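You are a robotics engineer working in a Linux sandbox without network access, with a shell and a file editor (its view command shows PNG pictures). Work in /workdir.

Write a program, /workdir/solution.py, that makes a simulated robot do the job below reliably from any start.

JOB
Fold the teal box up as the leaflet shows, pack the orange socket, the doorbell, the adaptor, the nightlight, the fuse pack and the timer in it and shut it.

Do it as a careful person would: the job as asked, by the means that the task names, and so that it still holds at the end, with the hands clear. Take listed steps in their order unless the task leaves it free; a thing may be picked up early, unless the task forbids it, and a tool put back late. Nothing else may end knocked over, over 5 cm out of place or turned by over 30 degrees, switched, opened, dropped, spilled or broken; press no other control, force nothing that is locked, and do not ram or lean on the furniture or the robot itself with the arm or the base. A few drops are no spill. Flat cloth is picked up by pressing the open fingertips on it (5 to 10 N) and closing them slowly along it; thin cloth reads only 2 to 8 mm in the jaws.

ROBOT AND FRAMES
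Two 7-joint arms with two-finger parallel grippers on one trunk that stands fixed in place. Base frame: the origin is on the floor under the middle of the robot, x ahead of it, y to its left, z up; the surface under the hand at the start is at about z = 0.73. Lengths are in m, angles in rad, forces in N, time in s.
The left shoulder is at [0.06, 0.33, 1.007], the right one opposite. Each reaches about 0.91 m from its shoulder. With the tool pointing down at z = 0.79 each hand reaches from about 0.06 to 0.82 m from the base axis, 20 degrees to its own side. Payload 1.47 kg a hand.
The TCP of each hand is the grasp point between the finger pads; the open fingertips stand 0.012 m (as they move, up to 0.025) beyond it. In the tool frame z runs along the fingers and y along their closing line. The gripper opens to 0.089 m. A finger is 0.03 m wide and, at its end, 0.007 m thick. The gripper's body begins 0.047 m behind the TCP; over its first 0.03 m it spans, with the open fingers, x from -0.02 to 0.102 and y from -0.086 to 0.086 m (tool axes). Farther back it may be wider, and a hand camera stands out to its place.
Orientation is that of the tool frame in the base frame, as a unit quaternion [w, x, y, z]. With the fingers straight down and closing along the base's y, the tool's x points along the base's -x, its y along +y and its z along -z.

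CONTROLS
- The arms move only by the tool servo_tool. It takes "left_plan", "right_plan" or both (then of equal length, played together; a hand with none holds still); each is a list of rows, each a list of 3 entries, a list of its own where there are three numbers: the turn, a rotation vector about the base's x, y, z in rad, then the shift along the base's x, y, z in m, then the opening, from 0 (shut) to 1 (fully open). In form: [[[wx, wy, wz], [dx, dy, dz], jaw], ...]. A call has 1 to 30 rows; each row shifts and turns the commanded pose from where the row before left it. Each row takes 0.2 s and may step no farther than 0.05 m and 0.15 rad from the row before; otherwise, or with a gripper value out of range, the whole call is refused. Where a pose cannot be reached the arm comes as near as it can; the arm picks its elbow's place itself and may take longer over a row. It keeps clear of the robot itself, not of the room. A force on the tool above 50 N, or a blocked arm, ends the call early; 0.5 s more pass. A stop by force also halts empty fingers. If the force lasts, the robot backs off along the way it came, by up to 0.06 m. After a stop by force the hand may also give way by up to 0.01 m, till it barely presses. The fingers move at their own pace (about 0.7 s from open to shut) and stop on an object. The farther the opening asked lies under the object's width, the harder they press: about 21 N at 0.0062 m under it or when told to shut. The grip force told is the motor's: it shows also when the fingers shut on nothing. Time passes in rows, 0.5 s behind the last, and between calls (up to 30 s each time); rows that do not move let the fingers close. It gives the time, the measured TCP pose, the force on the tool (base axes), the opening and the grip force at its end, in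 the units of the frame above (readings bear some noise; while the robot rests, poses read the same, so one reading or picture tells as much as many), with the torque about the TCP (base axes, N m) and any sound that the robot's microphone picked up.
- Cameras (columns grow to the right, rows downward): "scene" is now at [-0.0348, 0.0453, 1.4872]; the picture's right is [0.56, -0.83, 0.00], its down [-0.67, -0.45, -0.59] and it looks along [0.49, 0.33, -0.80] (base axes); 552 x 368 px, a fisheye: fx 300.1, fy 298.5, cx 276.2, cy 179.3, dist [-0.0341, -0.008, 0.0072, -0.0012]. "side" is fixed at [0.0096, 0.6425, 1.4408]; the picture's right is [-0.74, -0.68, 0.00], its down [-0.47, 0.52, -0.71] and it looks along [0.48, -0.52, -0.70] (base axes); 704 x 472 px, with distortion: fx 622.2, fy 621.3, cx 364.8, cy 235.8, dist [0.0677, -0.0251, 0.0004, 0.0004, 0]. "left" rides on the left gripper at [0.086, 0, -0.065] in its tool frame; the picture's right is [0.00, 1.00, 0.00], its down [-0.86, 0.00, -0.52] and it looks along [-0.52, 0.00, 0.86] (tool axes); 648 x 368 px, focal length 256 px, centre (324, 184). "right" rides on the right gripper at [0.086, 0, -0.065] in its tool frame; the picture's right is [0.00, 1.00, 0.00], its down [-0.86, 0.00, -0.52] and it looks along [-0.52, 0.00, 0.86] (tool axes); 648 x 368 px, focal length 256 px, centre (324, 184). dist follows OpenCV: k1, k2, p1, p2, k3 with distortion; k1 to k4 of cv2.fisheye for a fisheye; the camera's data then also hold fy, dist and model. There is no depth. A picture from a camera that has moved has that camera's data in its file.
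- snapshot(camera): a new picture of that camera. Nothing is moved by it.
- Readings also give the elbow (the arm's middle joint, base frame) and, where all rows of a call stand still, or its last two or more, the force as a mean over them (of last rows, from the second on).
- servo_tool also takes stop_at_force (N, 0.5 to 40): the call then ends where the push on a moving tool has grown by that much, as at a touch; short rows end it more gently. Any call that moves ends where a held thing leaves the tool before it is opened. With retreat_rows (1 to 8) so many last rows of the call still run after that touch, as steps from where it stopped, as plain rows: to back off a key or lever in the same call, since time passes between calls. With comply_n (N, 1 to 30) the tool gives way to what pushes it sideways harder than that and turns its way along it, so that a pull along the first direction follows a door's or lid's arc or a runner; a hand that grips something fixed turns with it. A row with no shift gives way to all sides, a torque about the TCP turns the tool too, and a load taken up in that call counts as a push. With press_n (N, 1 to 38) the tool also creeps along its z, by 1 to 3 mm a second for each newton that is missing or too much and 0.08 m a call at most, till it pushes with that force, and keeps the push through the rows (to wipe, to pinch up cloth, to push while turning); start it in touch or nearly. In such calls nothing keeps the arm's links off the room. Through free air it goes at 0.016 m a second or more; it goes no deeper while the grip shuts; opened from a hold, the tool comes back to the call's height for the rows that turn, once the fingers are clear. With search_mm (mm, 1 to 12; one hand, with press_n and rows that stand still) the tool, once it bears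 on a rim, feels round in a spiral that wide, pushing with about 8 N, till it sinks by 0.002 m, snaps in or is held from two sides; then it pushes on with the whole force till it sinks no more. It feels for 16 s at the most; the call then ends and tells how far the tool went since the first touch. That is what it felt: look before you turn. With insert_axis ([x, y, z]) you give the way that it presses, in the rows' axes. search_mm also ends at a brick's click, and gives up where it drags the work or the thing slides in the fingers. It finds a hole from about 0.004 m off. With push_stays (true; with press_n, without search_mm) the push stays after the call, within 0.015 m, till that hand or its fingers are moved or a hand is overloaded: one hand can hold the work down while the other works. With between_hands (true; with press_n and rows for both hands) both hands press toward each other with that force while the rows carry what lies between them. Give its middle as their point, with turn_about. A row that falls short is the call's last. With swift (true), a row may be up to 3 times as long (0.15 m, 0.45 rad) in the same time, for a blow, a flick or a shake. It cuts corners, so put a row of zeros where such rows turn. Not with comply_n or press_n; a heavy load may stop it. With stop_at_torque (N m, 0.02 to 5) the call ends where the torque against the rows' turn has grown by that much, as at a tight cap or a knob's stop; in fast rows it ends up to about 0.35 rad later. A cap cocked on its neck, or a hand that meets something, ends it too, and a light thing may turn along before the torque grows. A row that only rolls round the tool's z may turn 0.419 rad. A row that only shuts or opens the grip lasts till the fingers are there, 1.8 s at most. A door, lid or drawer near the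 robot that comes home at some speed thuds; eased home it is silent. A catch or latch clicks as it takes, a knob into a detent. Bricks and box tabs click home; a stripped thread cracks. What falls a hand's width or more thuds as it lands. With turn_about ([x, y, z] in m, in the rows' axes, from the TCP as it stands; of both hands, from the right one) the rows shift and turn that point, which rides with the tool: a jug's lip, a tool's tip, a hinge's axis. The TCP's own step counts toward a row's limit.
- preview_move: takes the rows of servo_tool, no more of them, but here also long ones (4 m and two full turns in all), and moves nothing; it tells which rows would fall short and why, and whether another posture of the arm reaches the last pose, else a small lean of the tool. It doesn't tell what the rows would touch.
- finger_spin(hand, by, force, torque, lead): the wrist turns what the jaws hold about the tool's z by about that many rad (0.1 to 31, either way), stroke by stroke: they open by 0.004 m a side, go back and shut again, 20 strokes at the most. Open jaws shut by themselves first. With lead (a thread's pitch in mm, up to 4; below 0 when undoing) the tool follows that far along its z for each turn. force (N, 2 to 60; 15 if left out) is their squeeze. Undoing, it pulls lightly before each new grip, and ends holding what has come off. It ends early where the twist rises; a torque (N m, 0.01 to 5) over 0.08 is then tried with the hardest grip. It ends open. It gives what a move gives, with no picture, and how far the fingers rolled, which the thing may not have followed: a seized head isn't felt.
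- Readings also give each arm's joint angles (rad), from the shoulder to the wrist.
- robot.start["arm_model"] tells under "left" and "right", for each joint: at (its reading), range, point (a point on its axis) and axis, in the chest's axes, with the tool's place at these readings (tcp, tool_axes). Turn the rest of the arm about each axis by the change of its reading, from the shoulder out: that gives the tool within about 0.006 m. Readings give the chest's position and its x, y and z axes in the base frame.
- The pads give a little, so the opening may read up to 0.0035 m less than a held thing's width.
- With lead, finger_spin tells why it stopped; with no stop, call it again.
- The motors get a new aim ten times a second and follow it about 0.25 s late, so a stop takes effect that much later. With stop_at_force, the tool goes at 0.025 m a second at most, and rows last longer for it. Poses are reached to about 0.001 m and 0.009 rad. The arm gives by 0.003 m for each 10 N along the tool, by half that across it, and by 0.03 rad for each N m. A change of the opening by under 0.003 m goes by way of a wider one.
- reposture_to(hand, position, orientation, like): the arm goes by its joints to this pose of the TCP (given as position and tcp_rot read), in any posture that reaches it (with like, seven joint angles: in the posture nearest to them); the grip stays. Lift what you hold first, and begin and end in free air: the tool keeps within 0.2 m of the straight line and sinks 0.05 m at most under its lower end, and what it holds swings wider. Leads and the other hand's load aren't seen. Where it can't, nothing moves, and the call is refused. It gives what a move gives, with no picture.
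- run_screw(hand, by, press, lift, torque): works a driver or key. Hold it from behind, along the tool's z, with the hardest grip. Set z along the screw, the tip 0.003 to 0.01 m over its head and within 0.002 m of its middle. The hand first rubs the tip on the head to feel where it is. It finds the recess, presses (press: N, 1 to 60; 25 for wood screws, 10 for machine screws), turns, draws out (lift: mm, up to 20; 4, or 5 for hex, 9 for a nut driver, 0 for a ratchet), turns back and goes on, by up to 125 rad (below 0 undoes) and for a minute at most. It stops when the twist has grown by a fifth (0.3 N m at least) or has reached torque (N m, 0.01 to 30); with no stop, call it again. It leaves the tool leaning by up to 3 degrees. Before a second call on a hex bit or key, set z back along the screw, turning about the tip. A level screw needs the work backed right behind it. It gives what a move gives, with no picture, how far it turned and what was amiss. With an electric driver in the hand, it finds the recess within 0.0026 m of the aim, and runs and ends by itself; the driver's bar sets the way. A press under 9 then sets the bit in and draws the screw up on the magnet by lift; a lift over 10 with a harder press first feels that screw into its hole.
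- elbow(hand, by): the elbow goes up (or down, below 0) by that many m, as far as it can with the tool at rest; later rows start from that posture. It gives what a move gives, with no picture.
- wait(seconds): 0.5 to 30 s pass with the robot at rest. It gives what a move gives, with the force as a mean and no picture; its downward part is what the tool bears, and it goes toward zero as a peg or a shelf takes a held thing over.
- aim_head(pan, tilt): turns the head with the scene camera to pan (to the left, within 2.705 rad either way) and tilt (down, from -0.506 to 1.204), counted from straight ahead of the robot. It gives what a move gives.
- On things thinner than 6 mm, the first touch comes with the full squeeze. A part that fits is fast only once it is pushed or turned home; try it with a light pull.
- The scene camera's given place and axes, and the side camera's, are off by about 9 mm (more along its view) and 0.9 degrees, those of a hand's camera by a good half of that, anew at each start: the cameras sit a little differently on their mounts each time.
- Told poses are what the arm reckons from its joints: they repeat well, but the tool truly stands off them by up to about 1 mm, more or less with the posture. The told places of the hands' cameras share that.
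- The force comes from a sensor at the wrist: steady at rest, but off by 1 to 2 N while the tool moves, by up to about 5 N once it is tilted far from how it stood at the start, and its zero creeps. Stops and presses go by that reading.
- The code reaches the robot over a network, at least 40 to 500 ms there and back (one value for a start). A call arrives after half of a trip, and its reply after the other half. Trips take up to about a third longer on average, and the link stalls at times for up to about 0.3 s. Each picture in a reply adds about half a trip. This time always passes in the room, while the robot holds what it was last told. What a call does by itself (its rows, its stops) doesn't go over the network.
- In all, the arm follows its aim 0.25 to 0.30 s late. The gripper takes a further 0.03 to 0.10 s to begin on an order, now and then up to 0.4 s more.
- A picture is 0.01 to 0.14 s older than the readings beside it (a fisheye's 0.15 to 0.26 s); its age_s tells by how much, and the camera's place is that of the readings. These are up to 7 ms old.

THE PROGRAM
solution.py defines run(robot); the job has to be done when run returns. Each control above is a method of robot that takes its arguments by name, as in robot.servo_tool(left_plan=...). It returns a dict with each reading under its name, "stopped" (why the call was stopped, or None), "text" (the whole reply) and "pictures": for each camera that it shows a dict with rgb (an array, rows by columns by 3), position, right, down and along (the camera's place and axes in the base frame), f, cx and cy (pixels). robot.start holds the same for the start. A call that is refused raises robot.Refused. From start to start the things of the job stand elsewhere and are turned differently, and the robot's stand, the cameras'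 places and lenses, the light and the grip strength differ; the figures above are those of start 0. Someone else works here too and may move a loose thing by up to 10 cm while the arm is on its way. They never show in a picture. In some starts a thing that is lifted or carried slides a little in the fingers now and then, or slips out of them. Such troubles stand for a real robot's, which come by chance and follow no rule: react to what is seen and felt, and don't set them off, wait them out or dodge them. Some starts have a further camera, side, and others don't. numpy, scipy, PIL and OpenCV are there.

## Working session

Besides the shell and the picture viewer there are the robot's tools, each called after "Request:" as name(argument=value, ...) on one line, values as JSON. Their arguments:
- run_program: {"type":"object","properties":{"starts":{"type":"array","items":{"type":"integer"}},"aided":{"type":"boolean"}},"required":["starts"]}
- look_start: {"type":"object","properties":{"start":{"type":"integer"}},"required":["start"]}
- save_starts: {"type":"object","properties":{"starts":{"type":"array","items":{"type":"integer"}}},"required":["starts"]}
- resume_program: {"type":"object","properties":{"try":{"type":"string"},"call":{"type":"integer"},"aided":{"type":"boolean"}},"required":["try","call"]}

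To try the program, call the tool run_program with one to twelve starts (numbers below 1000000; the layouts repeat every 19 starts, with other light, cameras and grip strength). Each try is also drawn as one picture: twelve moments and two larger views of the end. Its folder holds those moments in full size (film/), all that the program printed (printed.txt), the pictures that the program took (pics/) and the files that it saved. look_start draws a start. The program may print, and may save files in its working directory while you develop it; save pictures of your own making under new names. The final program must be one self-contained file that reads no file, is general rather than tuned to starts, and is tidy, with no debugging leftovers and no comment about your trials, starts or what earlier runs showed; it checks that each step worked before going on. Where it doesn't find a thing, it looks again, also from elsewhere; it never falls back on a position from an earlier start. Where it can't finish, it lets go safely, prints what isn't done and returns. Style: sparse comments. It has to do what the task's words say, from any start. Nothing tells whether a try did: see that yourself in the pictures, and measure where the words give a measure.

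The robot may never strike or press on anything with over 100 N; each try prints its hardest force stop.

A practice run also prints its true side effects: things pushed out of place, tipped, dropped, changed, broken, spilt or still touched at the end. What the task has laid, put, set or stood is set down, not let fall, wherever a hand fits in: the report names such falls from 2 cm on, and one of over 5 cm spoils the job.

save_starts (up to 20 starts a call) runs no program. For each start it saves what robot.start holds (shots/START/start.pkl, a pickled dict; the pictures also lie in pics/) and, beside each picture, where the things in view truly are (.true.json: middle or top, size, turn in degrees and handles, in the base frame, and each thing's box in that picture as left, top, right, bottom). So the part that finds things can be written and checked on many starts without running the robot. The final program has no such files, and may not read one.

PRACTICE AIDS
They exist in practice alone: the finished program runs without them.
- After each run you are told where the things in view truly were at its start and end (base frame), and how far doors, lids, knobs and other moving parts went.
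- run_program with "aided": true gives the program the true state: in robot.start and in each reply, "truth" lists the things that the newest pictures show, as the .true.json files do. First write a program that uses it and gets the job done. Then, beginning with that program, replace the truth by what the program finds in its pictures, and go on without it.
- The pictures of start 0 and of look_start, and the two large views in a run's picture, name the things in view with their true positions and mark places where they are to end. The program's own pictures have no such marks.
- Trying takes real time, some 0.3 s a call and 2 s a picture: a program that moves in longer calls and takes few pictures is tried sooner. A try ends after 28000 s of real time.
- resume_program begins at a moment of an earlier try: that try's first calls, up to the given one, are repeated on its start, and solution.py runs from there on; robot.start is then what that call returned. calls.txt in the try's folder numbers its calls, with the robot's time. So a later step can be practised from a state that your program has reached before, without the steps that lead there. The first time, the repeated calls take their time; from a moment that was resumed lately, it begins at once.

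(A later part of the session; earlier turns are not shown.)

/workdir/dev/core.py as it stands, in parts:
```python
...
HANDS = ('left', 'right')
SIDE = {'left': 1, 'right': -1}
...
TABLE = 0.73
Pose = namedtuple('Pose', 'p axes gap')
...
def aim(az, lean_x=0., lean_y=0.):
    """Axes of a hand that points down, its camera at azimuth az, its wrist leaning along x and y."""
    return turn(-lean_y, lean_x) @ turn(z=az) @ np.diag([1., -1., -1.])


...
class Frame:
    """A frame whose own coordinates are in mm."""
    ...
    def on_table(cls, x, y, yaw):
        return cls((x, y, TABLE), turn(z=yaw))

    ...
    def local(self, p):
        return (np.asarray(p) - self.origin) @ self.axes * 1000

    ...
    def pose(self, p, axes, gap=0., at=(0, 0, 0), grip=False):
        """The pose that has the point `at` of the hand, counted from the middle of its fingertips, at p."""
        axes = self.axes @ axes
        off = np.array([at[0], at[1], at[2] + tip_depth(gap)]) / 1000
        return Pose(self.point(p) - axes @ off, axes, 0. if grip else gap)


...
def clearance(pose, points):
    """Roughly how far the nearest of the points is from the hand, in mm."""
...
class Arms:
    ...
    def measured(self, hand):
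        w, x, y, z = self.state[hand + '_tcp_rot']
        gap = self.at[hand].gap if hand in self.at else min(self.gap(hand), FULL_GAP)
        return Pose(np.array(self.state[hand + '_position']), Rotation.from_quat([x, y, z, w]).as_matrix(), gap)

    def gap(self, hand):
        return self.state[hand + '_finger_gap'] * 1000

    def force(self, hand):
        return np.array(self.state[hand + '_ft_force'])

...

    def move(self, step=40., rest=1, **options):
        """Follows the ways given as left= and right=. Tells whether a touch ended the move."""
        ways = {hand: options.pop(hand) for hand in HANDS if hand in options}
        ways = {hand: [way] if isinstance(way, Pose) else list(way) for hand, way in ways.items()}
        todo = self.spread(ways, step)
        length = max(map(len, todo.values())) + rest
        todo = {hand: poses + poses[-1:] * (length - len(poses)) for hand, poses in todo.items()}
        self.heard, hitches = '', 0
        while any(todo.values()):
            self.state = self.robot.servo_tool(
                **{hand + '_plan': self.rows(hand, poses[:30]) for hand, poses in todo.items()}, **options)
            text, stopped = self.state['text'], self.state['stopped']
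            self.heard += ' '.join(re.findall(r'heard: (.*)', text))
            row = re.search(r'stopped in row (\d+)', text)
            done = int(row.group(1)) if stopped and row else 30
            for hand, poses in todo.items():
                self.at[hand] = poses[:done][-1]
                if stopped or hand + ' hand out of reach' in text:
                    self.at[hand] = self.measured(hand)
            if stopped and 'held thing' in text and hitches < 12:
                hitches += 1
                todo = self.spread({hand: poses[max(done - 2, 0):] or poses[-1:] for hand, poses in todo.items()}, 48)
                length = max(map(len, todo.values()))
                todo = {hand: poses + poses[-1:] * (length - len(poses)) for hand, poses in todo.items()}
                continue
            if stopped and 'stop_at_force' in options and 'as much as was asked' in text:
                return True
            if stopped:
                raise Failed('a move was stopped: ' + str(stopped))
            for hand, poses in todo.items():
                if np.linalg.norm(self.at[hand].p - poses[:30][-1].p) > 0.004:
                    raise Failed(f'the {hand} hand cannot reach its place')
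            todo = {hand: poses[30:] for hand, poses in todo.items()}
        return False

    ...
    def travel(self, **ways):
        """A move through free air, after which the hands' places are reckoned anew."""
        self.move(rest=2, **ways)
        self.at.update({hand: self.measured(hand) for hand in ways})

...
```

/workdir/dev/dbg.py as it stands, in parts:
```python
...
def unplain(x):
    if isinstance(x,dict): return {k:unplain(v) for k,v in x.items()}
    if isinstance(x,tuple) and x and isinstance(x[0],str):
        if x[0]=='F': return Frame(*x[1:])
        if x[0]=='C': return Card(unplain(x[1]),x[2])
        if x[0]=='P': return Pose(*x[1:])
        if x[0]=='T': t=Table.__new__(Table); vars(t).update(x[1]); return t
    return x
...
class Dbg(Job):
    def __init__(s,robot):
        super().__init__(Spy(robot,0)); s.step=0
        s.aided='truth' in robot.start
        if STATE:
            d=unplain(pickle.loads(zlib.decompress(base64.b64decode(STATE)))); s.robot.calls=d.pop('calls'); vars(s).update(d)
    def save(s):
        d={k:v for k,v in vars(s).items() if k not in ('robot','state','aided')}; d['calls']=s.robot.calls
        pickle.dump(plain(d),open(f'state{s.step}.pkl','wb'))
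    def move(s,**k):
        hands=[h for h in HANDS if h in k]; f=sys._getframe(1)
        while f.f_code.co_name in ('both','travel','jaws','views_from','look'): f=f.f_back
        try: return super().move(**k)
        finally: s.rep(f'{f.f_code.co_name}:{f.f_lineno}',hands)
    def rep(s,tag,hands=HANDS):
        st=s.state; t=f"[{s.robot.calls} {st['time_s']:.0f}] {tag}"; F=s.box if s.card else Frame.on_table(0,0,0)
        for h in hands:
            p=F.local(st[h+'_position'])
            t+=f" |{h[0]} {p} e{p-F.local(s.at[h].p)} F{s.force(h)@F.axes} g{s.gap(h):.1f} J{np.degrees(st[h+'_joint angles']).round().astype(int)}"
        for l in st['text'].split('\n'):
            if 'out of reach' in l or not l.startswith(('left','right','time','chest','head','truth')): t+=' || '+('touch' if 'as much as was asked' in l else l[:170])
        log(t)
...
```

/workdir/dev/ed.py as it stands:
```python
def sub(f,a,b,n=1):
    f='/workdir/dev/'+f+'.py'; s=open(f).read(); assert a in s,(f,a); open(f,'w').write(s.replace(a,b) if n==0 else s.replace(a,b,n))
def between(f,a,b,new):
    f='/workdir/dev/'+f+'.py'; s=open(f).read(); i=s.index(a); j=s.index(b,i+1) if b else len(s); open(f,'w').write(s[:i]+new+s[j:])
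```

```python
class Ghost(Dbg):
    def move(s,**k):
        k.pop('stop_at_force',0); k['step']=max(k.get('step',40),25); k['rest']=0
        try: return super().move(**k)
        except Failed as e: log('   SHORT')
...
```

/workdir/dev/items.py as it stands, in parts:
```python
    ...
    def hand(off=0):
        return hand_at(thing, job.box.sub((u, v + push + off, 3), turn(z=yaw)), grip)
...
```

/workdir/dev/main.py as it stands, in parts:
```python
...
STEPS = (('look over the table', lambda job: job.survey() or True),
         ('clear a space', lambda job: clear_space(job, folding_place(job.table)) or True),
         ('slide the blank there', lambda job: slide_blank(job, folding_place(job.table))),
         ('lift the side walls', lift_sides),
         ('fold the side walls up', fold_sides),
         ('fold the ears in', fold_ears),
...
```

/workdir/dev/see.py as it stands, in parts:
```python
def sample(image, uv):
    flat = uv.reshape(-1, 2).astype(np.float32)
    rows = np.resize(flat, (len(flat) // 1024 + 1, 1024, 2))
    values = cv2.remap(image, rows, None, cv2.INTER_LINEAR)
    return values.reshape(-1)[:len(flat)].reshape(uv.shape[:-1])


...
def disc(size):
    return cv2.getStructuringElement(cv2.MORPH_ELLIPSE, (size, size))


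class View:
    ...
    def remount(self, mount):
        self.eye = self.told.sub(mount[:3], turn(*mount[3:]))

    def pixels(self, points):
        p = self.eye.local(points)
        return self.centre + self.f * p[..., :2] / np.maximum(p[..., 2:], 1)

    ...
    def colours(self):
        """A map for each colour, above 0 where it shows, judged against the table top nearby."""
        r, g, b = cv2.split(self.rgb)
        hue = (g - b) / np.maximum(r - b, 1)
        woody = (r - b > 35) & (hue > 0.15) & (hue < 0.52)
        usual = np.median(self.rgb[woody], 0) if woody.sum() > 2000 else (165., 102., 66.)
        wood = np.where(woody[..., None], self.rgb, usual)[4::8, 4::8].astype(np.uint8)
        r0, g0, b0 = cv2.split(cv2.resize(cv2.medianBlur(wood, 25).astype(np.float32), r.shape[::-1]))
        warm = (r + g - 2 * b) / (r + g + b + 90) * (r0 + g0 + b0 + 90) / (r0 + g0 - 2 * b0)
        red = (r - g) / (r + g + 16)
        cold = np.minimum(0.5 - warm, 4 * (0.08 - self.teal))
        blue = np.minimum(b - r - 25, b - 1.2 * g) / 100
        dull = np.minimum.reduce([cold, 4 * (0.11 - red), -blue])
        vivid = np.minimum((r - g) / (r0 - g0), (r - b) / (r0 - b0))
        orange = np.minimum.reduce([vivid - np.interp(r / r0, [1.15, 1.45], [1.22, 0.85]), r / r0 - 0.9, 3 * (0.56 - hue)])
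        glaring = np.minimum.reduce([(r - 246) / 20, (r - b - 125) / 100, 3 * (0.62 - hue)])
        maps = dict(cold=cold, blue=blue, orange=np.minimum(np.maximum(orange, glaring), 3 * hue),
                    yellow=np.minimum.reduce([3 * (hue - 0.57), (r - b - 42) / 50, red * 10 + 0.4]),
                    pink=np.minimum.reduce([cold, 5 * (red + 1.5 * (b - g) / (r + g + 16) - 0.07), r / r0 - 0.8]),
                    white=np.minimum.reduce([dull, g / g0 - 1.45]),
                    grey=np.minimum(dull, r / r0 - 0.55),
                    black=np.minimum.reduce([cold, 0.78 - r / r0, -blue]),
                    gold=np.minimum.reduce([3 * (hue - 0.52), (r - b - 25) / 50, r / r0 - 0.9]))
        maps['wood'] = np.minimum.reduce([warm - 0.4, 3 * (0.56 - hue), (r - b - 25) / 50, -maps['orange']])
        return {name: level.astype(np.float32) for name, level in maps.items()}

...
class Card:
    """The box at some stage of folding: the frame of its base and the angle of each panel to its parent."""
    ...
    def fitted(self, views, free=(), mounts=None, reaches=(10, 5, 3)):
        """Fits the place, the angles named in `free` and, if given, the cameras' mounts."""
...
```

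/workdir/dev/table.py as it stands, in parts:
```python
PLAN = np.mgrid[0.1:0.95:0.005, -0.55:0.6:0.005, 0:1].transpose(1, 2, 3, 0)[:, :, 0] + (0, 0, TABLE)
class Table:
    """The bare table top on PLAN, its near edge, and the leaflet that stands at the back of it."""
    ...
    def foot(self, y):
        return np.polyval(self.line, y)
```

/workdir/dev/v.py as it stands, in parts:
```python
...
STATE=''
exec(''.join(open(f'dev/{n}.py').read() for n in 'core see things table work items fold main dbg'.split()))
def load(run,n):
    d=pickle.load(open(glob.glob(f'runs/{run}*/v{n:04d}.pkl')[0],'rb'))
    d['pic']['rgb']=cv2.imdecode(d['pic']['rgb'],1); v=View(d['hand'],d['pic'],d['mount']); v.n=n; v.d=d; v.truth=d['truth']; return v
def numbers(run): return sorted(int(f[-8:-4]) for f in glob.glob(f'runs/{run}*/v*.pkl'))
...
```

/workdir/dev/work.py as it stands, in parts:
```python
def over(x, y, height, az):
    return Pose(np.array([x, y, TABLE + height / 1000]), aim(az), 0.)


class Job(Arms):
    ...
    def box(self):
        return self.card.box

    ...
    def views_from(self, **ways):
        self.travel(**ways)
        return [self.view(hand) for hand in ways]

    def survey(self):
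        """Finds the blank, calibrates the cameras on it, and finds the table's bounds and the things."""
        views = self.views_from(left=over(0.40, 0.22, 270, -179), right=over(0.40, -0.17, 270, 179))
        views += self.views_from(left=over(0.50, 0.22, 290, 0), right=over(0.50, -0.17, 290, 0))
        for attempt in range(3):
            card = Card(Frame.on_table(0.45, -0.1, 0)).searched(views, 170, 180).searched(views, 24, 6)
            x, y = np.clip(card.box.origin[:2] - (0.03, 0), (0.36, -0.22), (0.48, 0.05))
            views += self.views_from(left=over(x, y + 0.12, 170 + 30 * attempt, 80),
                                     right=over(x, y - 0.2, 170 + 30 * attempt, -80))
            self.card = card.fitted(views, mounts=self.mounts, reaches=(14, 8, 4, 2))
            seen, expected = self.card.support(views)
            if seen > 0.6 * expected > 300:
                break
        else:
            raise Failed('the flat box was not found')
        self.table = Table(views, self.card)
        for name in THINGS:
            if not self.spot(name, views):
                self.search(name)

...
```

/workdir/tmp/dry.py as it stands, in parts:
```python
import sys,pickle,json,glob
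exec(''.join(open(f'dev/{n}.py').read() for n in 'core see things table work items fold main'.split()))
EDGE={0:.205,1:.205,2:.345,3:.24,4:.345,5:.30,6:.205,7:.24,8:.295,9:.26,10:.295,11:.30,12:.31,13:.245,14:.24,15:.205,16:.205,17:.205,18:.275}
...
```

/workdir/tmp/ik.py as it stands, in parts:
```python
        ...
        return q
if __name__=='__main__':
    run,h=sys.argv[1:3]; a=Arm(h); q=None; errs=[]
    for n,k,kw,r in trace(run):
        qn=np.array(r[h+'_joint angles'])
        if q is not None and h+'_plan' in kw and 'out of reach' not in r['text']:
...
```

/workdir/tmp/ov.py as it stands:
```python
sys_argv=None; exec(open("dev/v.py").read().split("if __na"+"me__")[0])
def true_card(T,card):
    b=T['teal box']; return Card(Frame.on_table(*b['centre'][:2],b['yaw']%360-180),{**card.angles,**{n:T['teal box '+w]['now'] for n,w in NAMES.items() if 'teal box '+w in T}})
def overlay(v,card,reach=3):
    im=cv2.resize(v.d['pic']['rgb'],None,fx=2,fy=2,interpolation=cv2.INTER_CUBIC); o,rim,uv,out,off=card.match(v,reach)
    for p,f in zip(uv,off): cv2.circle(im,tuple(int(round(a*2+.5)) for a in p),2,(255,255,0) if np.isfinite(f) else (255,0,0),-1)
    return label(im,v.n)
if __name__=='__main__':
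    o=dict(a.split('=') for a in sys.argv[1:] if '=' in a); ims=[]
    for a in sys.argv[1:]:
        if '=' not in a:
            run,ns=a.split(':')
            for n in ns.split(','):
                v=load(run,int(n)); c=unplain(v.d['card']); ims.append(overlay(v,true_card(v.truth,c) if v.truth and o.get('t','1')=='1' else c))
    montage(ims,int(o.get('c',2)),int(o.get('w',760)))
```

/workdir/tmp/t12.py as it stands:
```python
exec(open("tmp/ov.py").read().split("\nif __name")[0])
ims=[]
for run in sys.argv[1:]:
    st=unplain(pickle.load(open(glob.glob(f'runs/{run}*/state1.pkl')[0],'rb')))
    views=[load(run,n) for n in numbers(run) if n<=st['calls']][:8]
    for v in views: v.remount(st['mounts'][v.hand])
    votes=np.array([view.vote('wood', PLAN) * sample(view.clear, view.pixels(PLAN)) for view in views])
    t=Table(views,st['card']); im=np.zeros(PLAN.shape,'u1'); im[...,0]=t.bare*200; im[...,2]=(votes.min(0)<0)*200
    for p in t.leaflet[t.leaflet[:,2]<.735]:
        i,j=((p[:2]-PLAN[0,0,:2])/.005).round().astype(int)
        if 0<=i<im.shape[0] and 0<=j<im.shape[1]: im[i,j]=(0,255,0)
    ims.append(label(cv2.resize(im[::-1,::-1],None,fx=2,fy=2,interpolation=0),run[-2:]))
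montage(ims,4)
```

View /workdir/tmp/a.png

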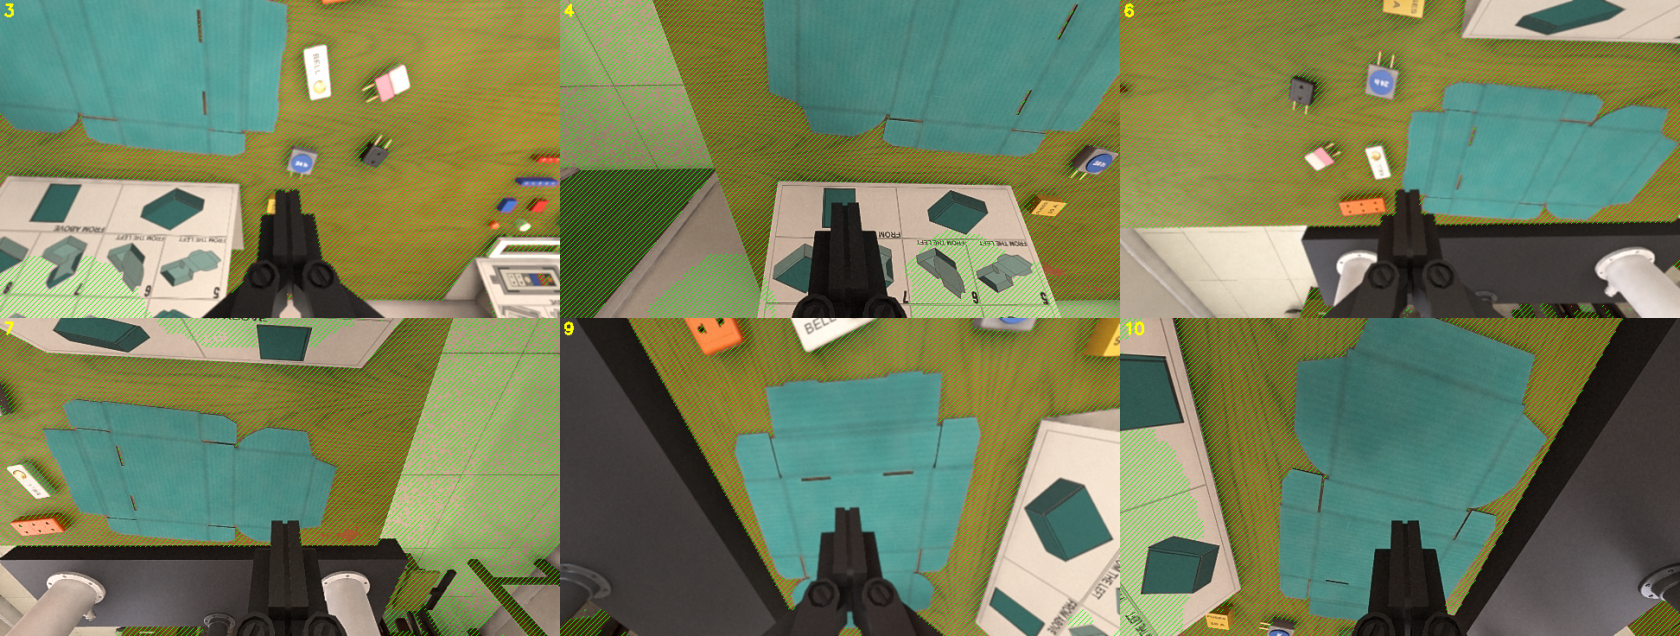

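```bash
cd /workdir && cat > tmp/t13.py <<'EOF'
exec(open("tmp/ov.py").read().split("\nif __name")[0])
np.set_printoptions(precision=2)
for d in sorted(glob.glob('runs/04[13]_start*')):
    run=d[5:]
    if not os.path.exists(d+'/state1.pkl'): continue
    st=unplain(pickle.load(open(d+'/state1.pkl','rb'))); t=st['table']
    if run=='043_start19': t.line=np.array([.035,.572]); t.leaflet=np.array([(t.foot(y)+.34*z,y,TABLE+z) for y in np.arange(.1,-.3,-.01) for z in np.arange(0,.27,.01)])
    W=[];L=[]
    bare=cv2.erode(t.bare,disc(13))>0; bare&=(PLAN[...,0]<t.foot(PLAN[...,1])-.02)&(PLAN[...,0]>t.edge+.02)&(PLAN[...,1]>-.33)&(PLAN[...,1]<.5)
    for n in numbers(run)[:6]:
        v=load(run,n); r,g,b=cv2.split(v.rgb); sat=(r-b)/(r+b+20)
        for pts,out in ((PLAN[bare],W),(t.leaflet[(t.leaflet[:,2]>.76)&(t.leaflet[:,1]<t.leaflet[0,1]-.06)&(t.leaflet[:,1]>t.leaflet[0,1]-.35)],L)):
            uv=v.pixels(pts); ok=(sample(v.clear,uv)>.9)&(sample(v.teal,uv)<-.02)
            if ok.sum()>50: out.append(np.percentile(sample(sat,uv)[ok],[3,50,90]))
    print(run,'wood',np.min(W,0),np.max(W,0),'leaflet',np.max(L,0) if L else '')
EOF
python3 tmp/t13.py
```

```text
041_start0 wood [0.15 0.33 0.41] [0.3  0.39 0.44] leaflet [0.06 0.07 0.08]
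041_start16 wood [0.17 0.34 0.38] [0.27 0.38 0.45] leaflet [0.06 0.07 0.08]
041_start2 wood [0.19 0.29 0.36] [0.33 0.39 0.43] leaflet [0.06 0.07 0.08]
041_start9 wood [0.16 0.29 0.38] [0.31 0.4  0.44] leaflet [0.05 0.06 0.06]
043_start19 wood [0.14 0.38 0.42] [0.32 0.41 0.47] leaflet [0.1  0.11 0.11]
043_start20 wood [0.21 0.33 0.41] [0.31 0.42 0.46] leaflet [0.06 0.07 0.08]
043_start21 wood [0.13 0.29 0.36] [0.3  0.41 0.44] leaflet [0.04 0.05 0.05]
043_start23 wood [0.15 0.29 0.39] [0.28 0.4  0.44] leaflet [0.05 0.06 0.07]
043_start24 wood [0.23 0.3  0.35] [0.32 0.41 0.44] leaflet [0.05 0.05 0.06]
043_start25 wood [0.17 0.33 0.38] [0.3  0.41 0.44] leaflet [0.05 0.07 0.07]
043_start27 wood [0.17 0.28 0.39] [0.3  0.38 0.44] leaflet [0.06 0.06 0.07]
043_start29 wood [0.2 0.3 0.4] [0.33 0.4  0.44] leaflet [0.07 0.07 0.08]
043_start32 wood [0.17 0.28 0.33] [0.29 0.38 0.42] leaflet [0.06 0.07 0.07]
043_start34 wood [0.21 0.32 0.37] [0.26 0.41 0.44] leaflet [0.09 0.1  0.11]
043_start35 wood [0.16 0.35 0.38] [0.27 0.37 0.44] leaflet [0.04 0.05 0.06]
```

```bash
cd /workdir && python3 - <<'EOF'
exec(open('dev/ed.py').read())
sub('see',"""        woody = (r - b > 35) & (hue > 0.15) & (hue < 0.52)
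        usual = np.median(self.rgb[woody], 0) if woody.sum() > 2000 else (165., 102., 66.)
""","""        brown = (r - b) / (r + b + 20) * (hue > 0.15) * (hue < 0.52)
        usual = np.median(self.rgb[brown > 0.22], 0) if np.sum(brown > 0.22) > 2000 else (165., 102., 66.)
        woody = (brown > 0.4 * (usual[0] - usual[2]) / (usual[0] + usual[2] + 20)) & (r - b > 35)
""")
EOF
python3 tmp/t12.py 043_start19 043_start34 043_start21 043_start32
cat > tmp/t14.py <<'EOF'
exec(open("tmp/ov.py").read().split("\nif __name")[0])
for run in sys.argv[1:]:
    d=glob.glob(f'runs/{run}*')[0]
    st=unplain(pickle.load(open(d+'/state1.pkl','rb'))); s3=unplain(pickle.load(open(d+'/state3.pkl','rb')))
    A=[load(run,n) for n in numbers(run)[:6]]; B=[load(run,n) for n in numbers(run) if n<=s3['calls']][-2:]
    for v in A+B: v.remount(st['mounts'][v.hand])
    T=true_card(A[0].truth,st['card']); T3=true_card(B[1].truth,s3['card'])
    print(run,{h:m.round(2).tolist() for h,m in st['mounts'].items()})
    print('  A',*(f"{v.hand[0]}{T.box.local(st['card'].fitted([v],reaches=(5,3,2)).box.origin)[:2]}" for v in A),' B',*(f"{v.hand[0]}{T3.box.local(s3['card'].fitted([v],reaches=(5,3,2)).box.origin)[:2]}" for v in B))
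EOF
python3 tmp/t14.py 043_start20 043_start25 043_start27 043_start34 043_start21 043_start23
```

```text
043_start20 {'left': [-0.17, 3.81, 2.88, 0.68, -0.18, 0.28], 'right': [-3.84, -1.84, -0.29, 0.04, -0.1, -0.1]}
  A l[0.3 1.4] r[ 0.4 -0.6] l[0.1 0.8] r[ 0.2 -0.2] l[0.3 0. ] r[ 0.1 -0.3]  B l[-0.7  2.3] r[0.4 1.1]
043_start25 {'left': [-0.07, -4.24, -1.32, 0.23, 0.07, 0.53], 'right': [10.55, -1.32, -2.4, 0.21, 0.3, -0.04]}
  A l[0.4 0.1] r[0.2 0.1] l[0.2 0. ] r[0.2 0.2] l[0.1 0. ] r[0.1 0. ]  B l[-0.2 -2. ] r[0.4 0. ]
043_start27 {'left': [-0.02, 5.59, 2.79, -0.09, 0.47, -0.45], 'right': [-3.59, 6.73, 8.65, -0.33, 0.28, -0.13]}
  A l[-0.4  1.7] r[-0.4 -0.6] l[-0.7  0.8] r[-0.6 -0.4] l[-0.3 -0.2] r[-0.6 -0.6]  B l[-1.8  2.5] r[-1.5  0.1]
043_start34 {'left': [-0.69, 5.65, 6.46, 0.65, 0.26, -0.54], 'right': [-0.98, -5.25, 8.33, 0.05, 0.21, 0.43]}
  A l[0.1 2.2] r[ 0.3 -0.2] l[-0.4  1. ] r[ 0.1 -0. ] l[0.1 0.4] r[ 0.  -0.1]  B l[-0.1  2.3] r[-0.4 -0.2]
043_start21 {'left': [1.28, -0.91, 1.94, -0.03, -0.03, -0.22], 'right': [-1.12, 3.86, 2.5, 0.31, 0.4, 0.22]}
  A l[0.4 1. ] r[0.6 0.8] l[0.7 1.3] r[0.3 0.9] l[0.6 0.6] r[0.5 0.7]  B l[1.6 0.9] r[0.9 0. ]
043_start23 {'left': [2.19, -0.06, -3.06, -0.07, -0.34, -0.53], 'right': [-4.39, 1.56, 1.08, 0.32, -0.2, -0.2]}
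  A l[-0.6  0.5] r[-0.5  0.8] l[-0.5  1.4] r[-0.8  0.5] l[-0.4  0.6] r[-0.4  0.6]  B l[1.5 1. ] r[0.4 0.4]
```

View /workdir/tmp/a.png

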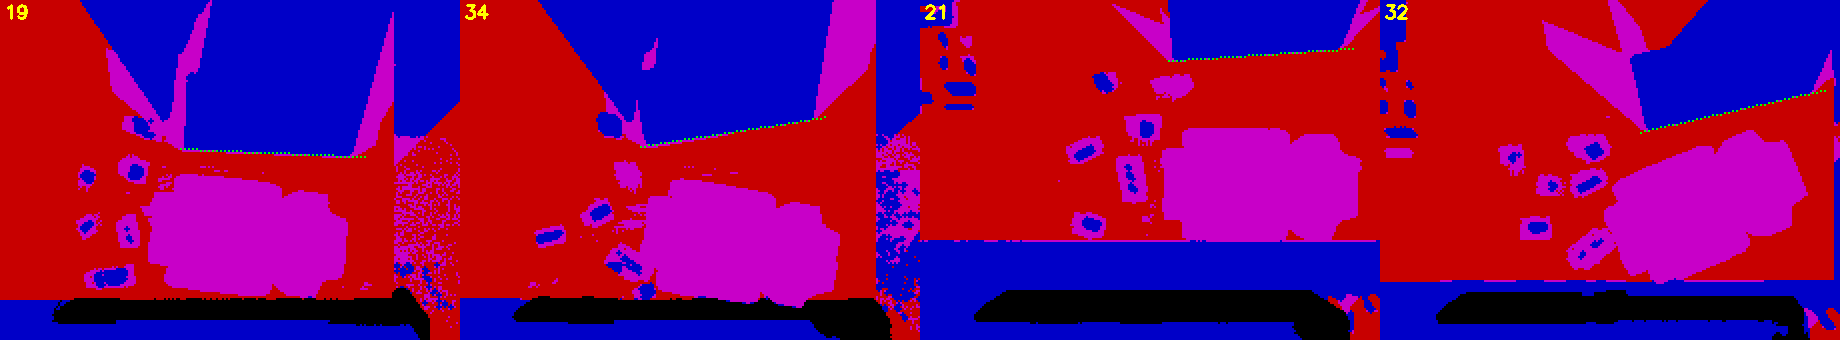

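```bash
cd /workdir && python3 - <<'EOF'
exec(open('dev/ed.py').read())
sub('core',"""    def move(self, step=40., rest=1, **options):""","""    def raise_elbows(self, hands):
        \"\"\"Rolling a hand drags its elbow aside, till in the end a joint runs out.\"\"\"
        for hand in hands:
            _, pitch, swivel = np.degrees(self.state[hand + '_joint angles'][:3])
            if abs(swivel) > 20 and abs(pitch) > 8:
                self.state = self.robot.elbow(hand=hand, by=0.3)

    def move(self, step=40., rest=1, in_air=False, **options):""")
sub('core',"""        self.heard, hitches = '', 0
""","""        self.heard, hitches, count = '', 0, 15 if in_air else 30
""")
sub('core',"self.rows(hand, poses[:30])","self.rows(hand, poses[:count])")
sub('core',"if stopped and row else 30","if stopped and row else count")
sub('core',"poses[:30][-1].p","poses[:count][-1].p")
sub('core',"""            todo = {hand: poses[30:] for hand, poses in todo.items()}
""","""            todo = {hand: poses[count:] for hand, poses in todo.items()}
            self.raise_elbows(todo if in_air else ())
""")
sub('core',"self.move(rest=2, **ways)","self.move(rest=2, in_air=True, **ways)")
sub('work',"""        self.table = Table(views, self.card)
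""","""        views += self.views_from(**{hand: Frame.on_table(x, y, 0).pose((0, 125 * s, 115), aim(-90 * s, 0, 38 * s))
                                    for hand, s in SIDE.items()})
        self.card = self.card.fitted(views, mounts=self.mounts, reaches=(4, 3, 2))
        self.table = Table(views, self.card)
""")
sub('work',"left=over(0.40, 0.22, 270, -179)","left=over(0.40, 0.22, 270, -170)")
EOF
cat > tmp/emu.py <<'EOF'
"""Dry run of the real motion code on a kinematic emulator."""
import sys,pickle,json,glob,os
os.chdir('/workdir'); sys.path.insert(0,'tmp'); from ik import Arm
STATE=''; exec(''.join(open(f'dev/{n}.py').read() for n in 'core see things table work items fold main dbg'.split()))
CHEST=np.array([0,0,1.007])
def segd(a,b,c,d):
    t=np.linspace(0,1,9)[:,None]; return np.linalg.norm((a+t*(b-a))[:,None]-(c+t*(d-c)),axis=2).min()
class Fake:
    def __init__(s,start):
        s.arm={h:Arm(h) for h in HANDS}; s.q={h:np.array(start[h+'_joint angles']) for h in HANDS}; s.gap={h:.0888 for h in HANDS}
        s.cmd={h:s.arm[h].fk(s.q[h])[:2] for h in HANDS}; s.rec=[]; s.elbows=s.calls=s.nrows=0; s.start=s.state(); s.tag=''
    def state(s,text=''):
        d=dict(text=text,stopped=None,time_s=0)
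        for h in HANDS:
            p,Rm=s.cmd[h]; d.update({h+'_position':p+CHEST,h+'_tcp_rot':np.roll(Rotation.from_matrix(Rm).as_quat(),1),h+'_finger_gap':s.gap[h],h+'_joint angles':s.q[h],h+'_ft_force':np.zeros(3)})
        return d
    def note(s,hands):
        P={}
        for h in HANDS:
            p,Rm,J,pts=s.arm[h].fk(s.q[h]); P[h]=np.vstack([pts[[3,4,6]],p-.12*Rm[:,2]])+CHEST
        aa=min(segd(*P['left'][i:i+2],*P['right'][k:k+2]) for i in range(3) for k in range(3))
        for h in hands: s.rec.append((s.tag,h,np.degrees(s.q[h]),Pose(s.cmd[h][0]+CHEST,s.cmd[h][1],s.gap[h]*1000),np.linalg.norm(s.arm[h].fk(s.q[h])[0]-s.cmd[h][0])*1000,aa*1000,P[h]))
    def servo_tool(s,**k):
        plans={h:k[h+'_plan'] for h in HANDS if h+'_plan' in k}; s.calls+=1
        for i in range(len(next(iter(plans.values())))):
            s.nrows+=1
            for h,rows in plans.items():
                w,d,g=rows[i]; assert np.linalg.norm(w)<.15 and np.linalg.norm(d)<.05,(s.tag,w,d)
                s.cmd[h]=s.cmd[h][0]+d,Rotation.from_rotvec(w).as_matrix()@s.cmd[h][1]; s.gap[h]=g*.0888
                s.q[h]=s.arm[h].go(s.q[h],*s.cmd[h],n=3)
            s.note(plans)
        if 'stop_at_force' in k:
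            for h in plans: s.cmd[h]=s.cmd[h][0]+(0,0,.0),s.cmd[h][1]
        return s.state()
    def elbow(s,hand,by):
        a=s.arm[hand]; s.elbows+=1
        for i in range(80):
            p,Rm,J,P=a.fk(s.q[hand]); n=np.linalg.svd(J)[2][-1]*.04
            z=[a.fk(s.q[hand]+sg*n)[3][3,2] for sg in (1,-1)]
            if max(z)<=P[3,2]: break
            s.q[hand]=a.go(s.q[hand]+n*(1 if z[0]>z[1] else -1),*s.cmd[hand],n=1)
        s.note([hand]); return s.state()
    def wait(s,seconds): return s.state()
class Dry(Job):
    def move(s,**k):
        f=sys._getframe(1)
        while f.f_code.co_name in ('both','travel','jaws','views_from','look'): f=f.f_back
        s.robot.tag=f'{f.f_code.co_name}:{f.f_lineno}'; return super().move(**k)
    def gap(s,h): return 9 if hasattr(s,'mounts') else 88.8
    def force(s,h): return s.box.axes[:,0]*SIDE[h]*s.fake
    def peek(s,*a): pass
    def measure(s,*a): return s.card.angles
    def view(s,h): return None
    def spot(s,*a,**k): return True
def holds(*a): return True
def setup(n):
    st=unplain(pickle.load(open(f'tmp/states/{n}.pkl','rb'))); j=Dry(Fake(st['start'])); j.fake=0
    return j,st
def report(rec,table,limit=22):
    out=[]; w={}
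    for tag,h,q,p,err,aa,P in rec:
        lim=np.degrees(Arm_lim); m=np.minimum(q-lim[:,0],lim[:,1]-q); m[3]+=0
        for key,val,bad in (('short',-err,-1),(f'J{m.argmin()+1}',m.min(),12),('j3',-abs(q[2]),-70),('j5',-abs(q[4]),-100),('j6',q[5],8),('aa',aa,105),('lf',clearance(p,table.leaflet),-8),('ey',abs(P[0][1])*1000,150)):
            if val<bad and val<w.get((key,h),(1e9,))[0]: w[key,h]=(val,tag)
    return ' '.join(f'{k}{h[0]}={abs(v[0]) if k in ("short","j3","j5") else v[0]:.0f}@{v[1]}' for (k,h),v in w.items())
Arm_lim=Arm('left').lim
def one(n):
    j,st=setup(n); out=f'{n:2}'; Card.searched=lambda s,*a:st['card']; Card.fitted=lambda s,*a,**k:s; Card.support=lambda s,*a:(999,999)
    globals()['Table']=lambda *a:st['table']; j.places=st['places']
    for k,(name,step) in enumerate(STEPS):
        j.robot.rec=[]
        if k==3: j.force=lambda h,c=[0]: (c.__setitem__(0,c[0]+1),j.box.axes[:,0]*SIDE[h]*(0 if c[0]<=2 else 14))[1]
        try: step(j)
        except Failed as e: out+=f' [{k} {e}]'
        r=report(j.robot.rec,j.table)
        if r: out+=f' [{k} {r}]'
    return out+f' e{j.robot.elbows} c{j.robot.calls} r{j.robot.nrows}'
if __name__=='__main__':
    from multiprocessing import Pool
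    ns=list(map(int,sys.argv[1:])) or sorted(int(os.path.basename(f)[:-4]) for f in glob.glob('tmp/states/*.pkl'))
    with Pool(2,maxtasksperchild=1) as p:
        for l in p.imap(one,ns): print(l,flush=True)
EOF
python3 - <<'EOF'
exec(open('/workdir/dev/ed.py').read())
sub('dbg',"d['calls']=s.robot.calls\n","d['calls']=s.robot.calls; d['start']={k:v for k,v in s.robot.start.items() if 'joint' in k}\n")
sub('dbg',"s.robot.calls=d.pop('calls');","s.robot.calls=d.pop('calls'); d.pop('start',0);")
EOF
dev/mk until=1
```

```text
(no output)
```

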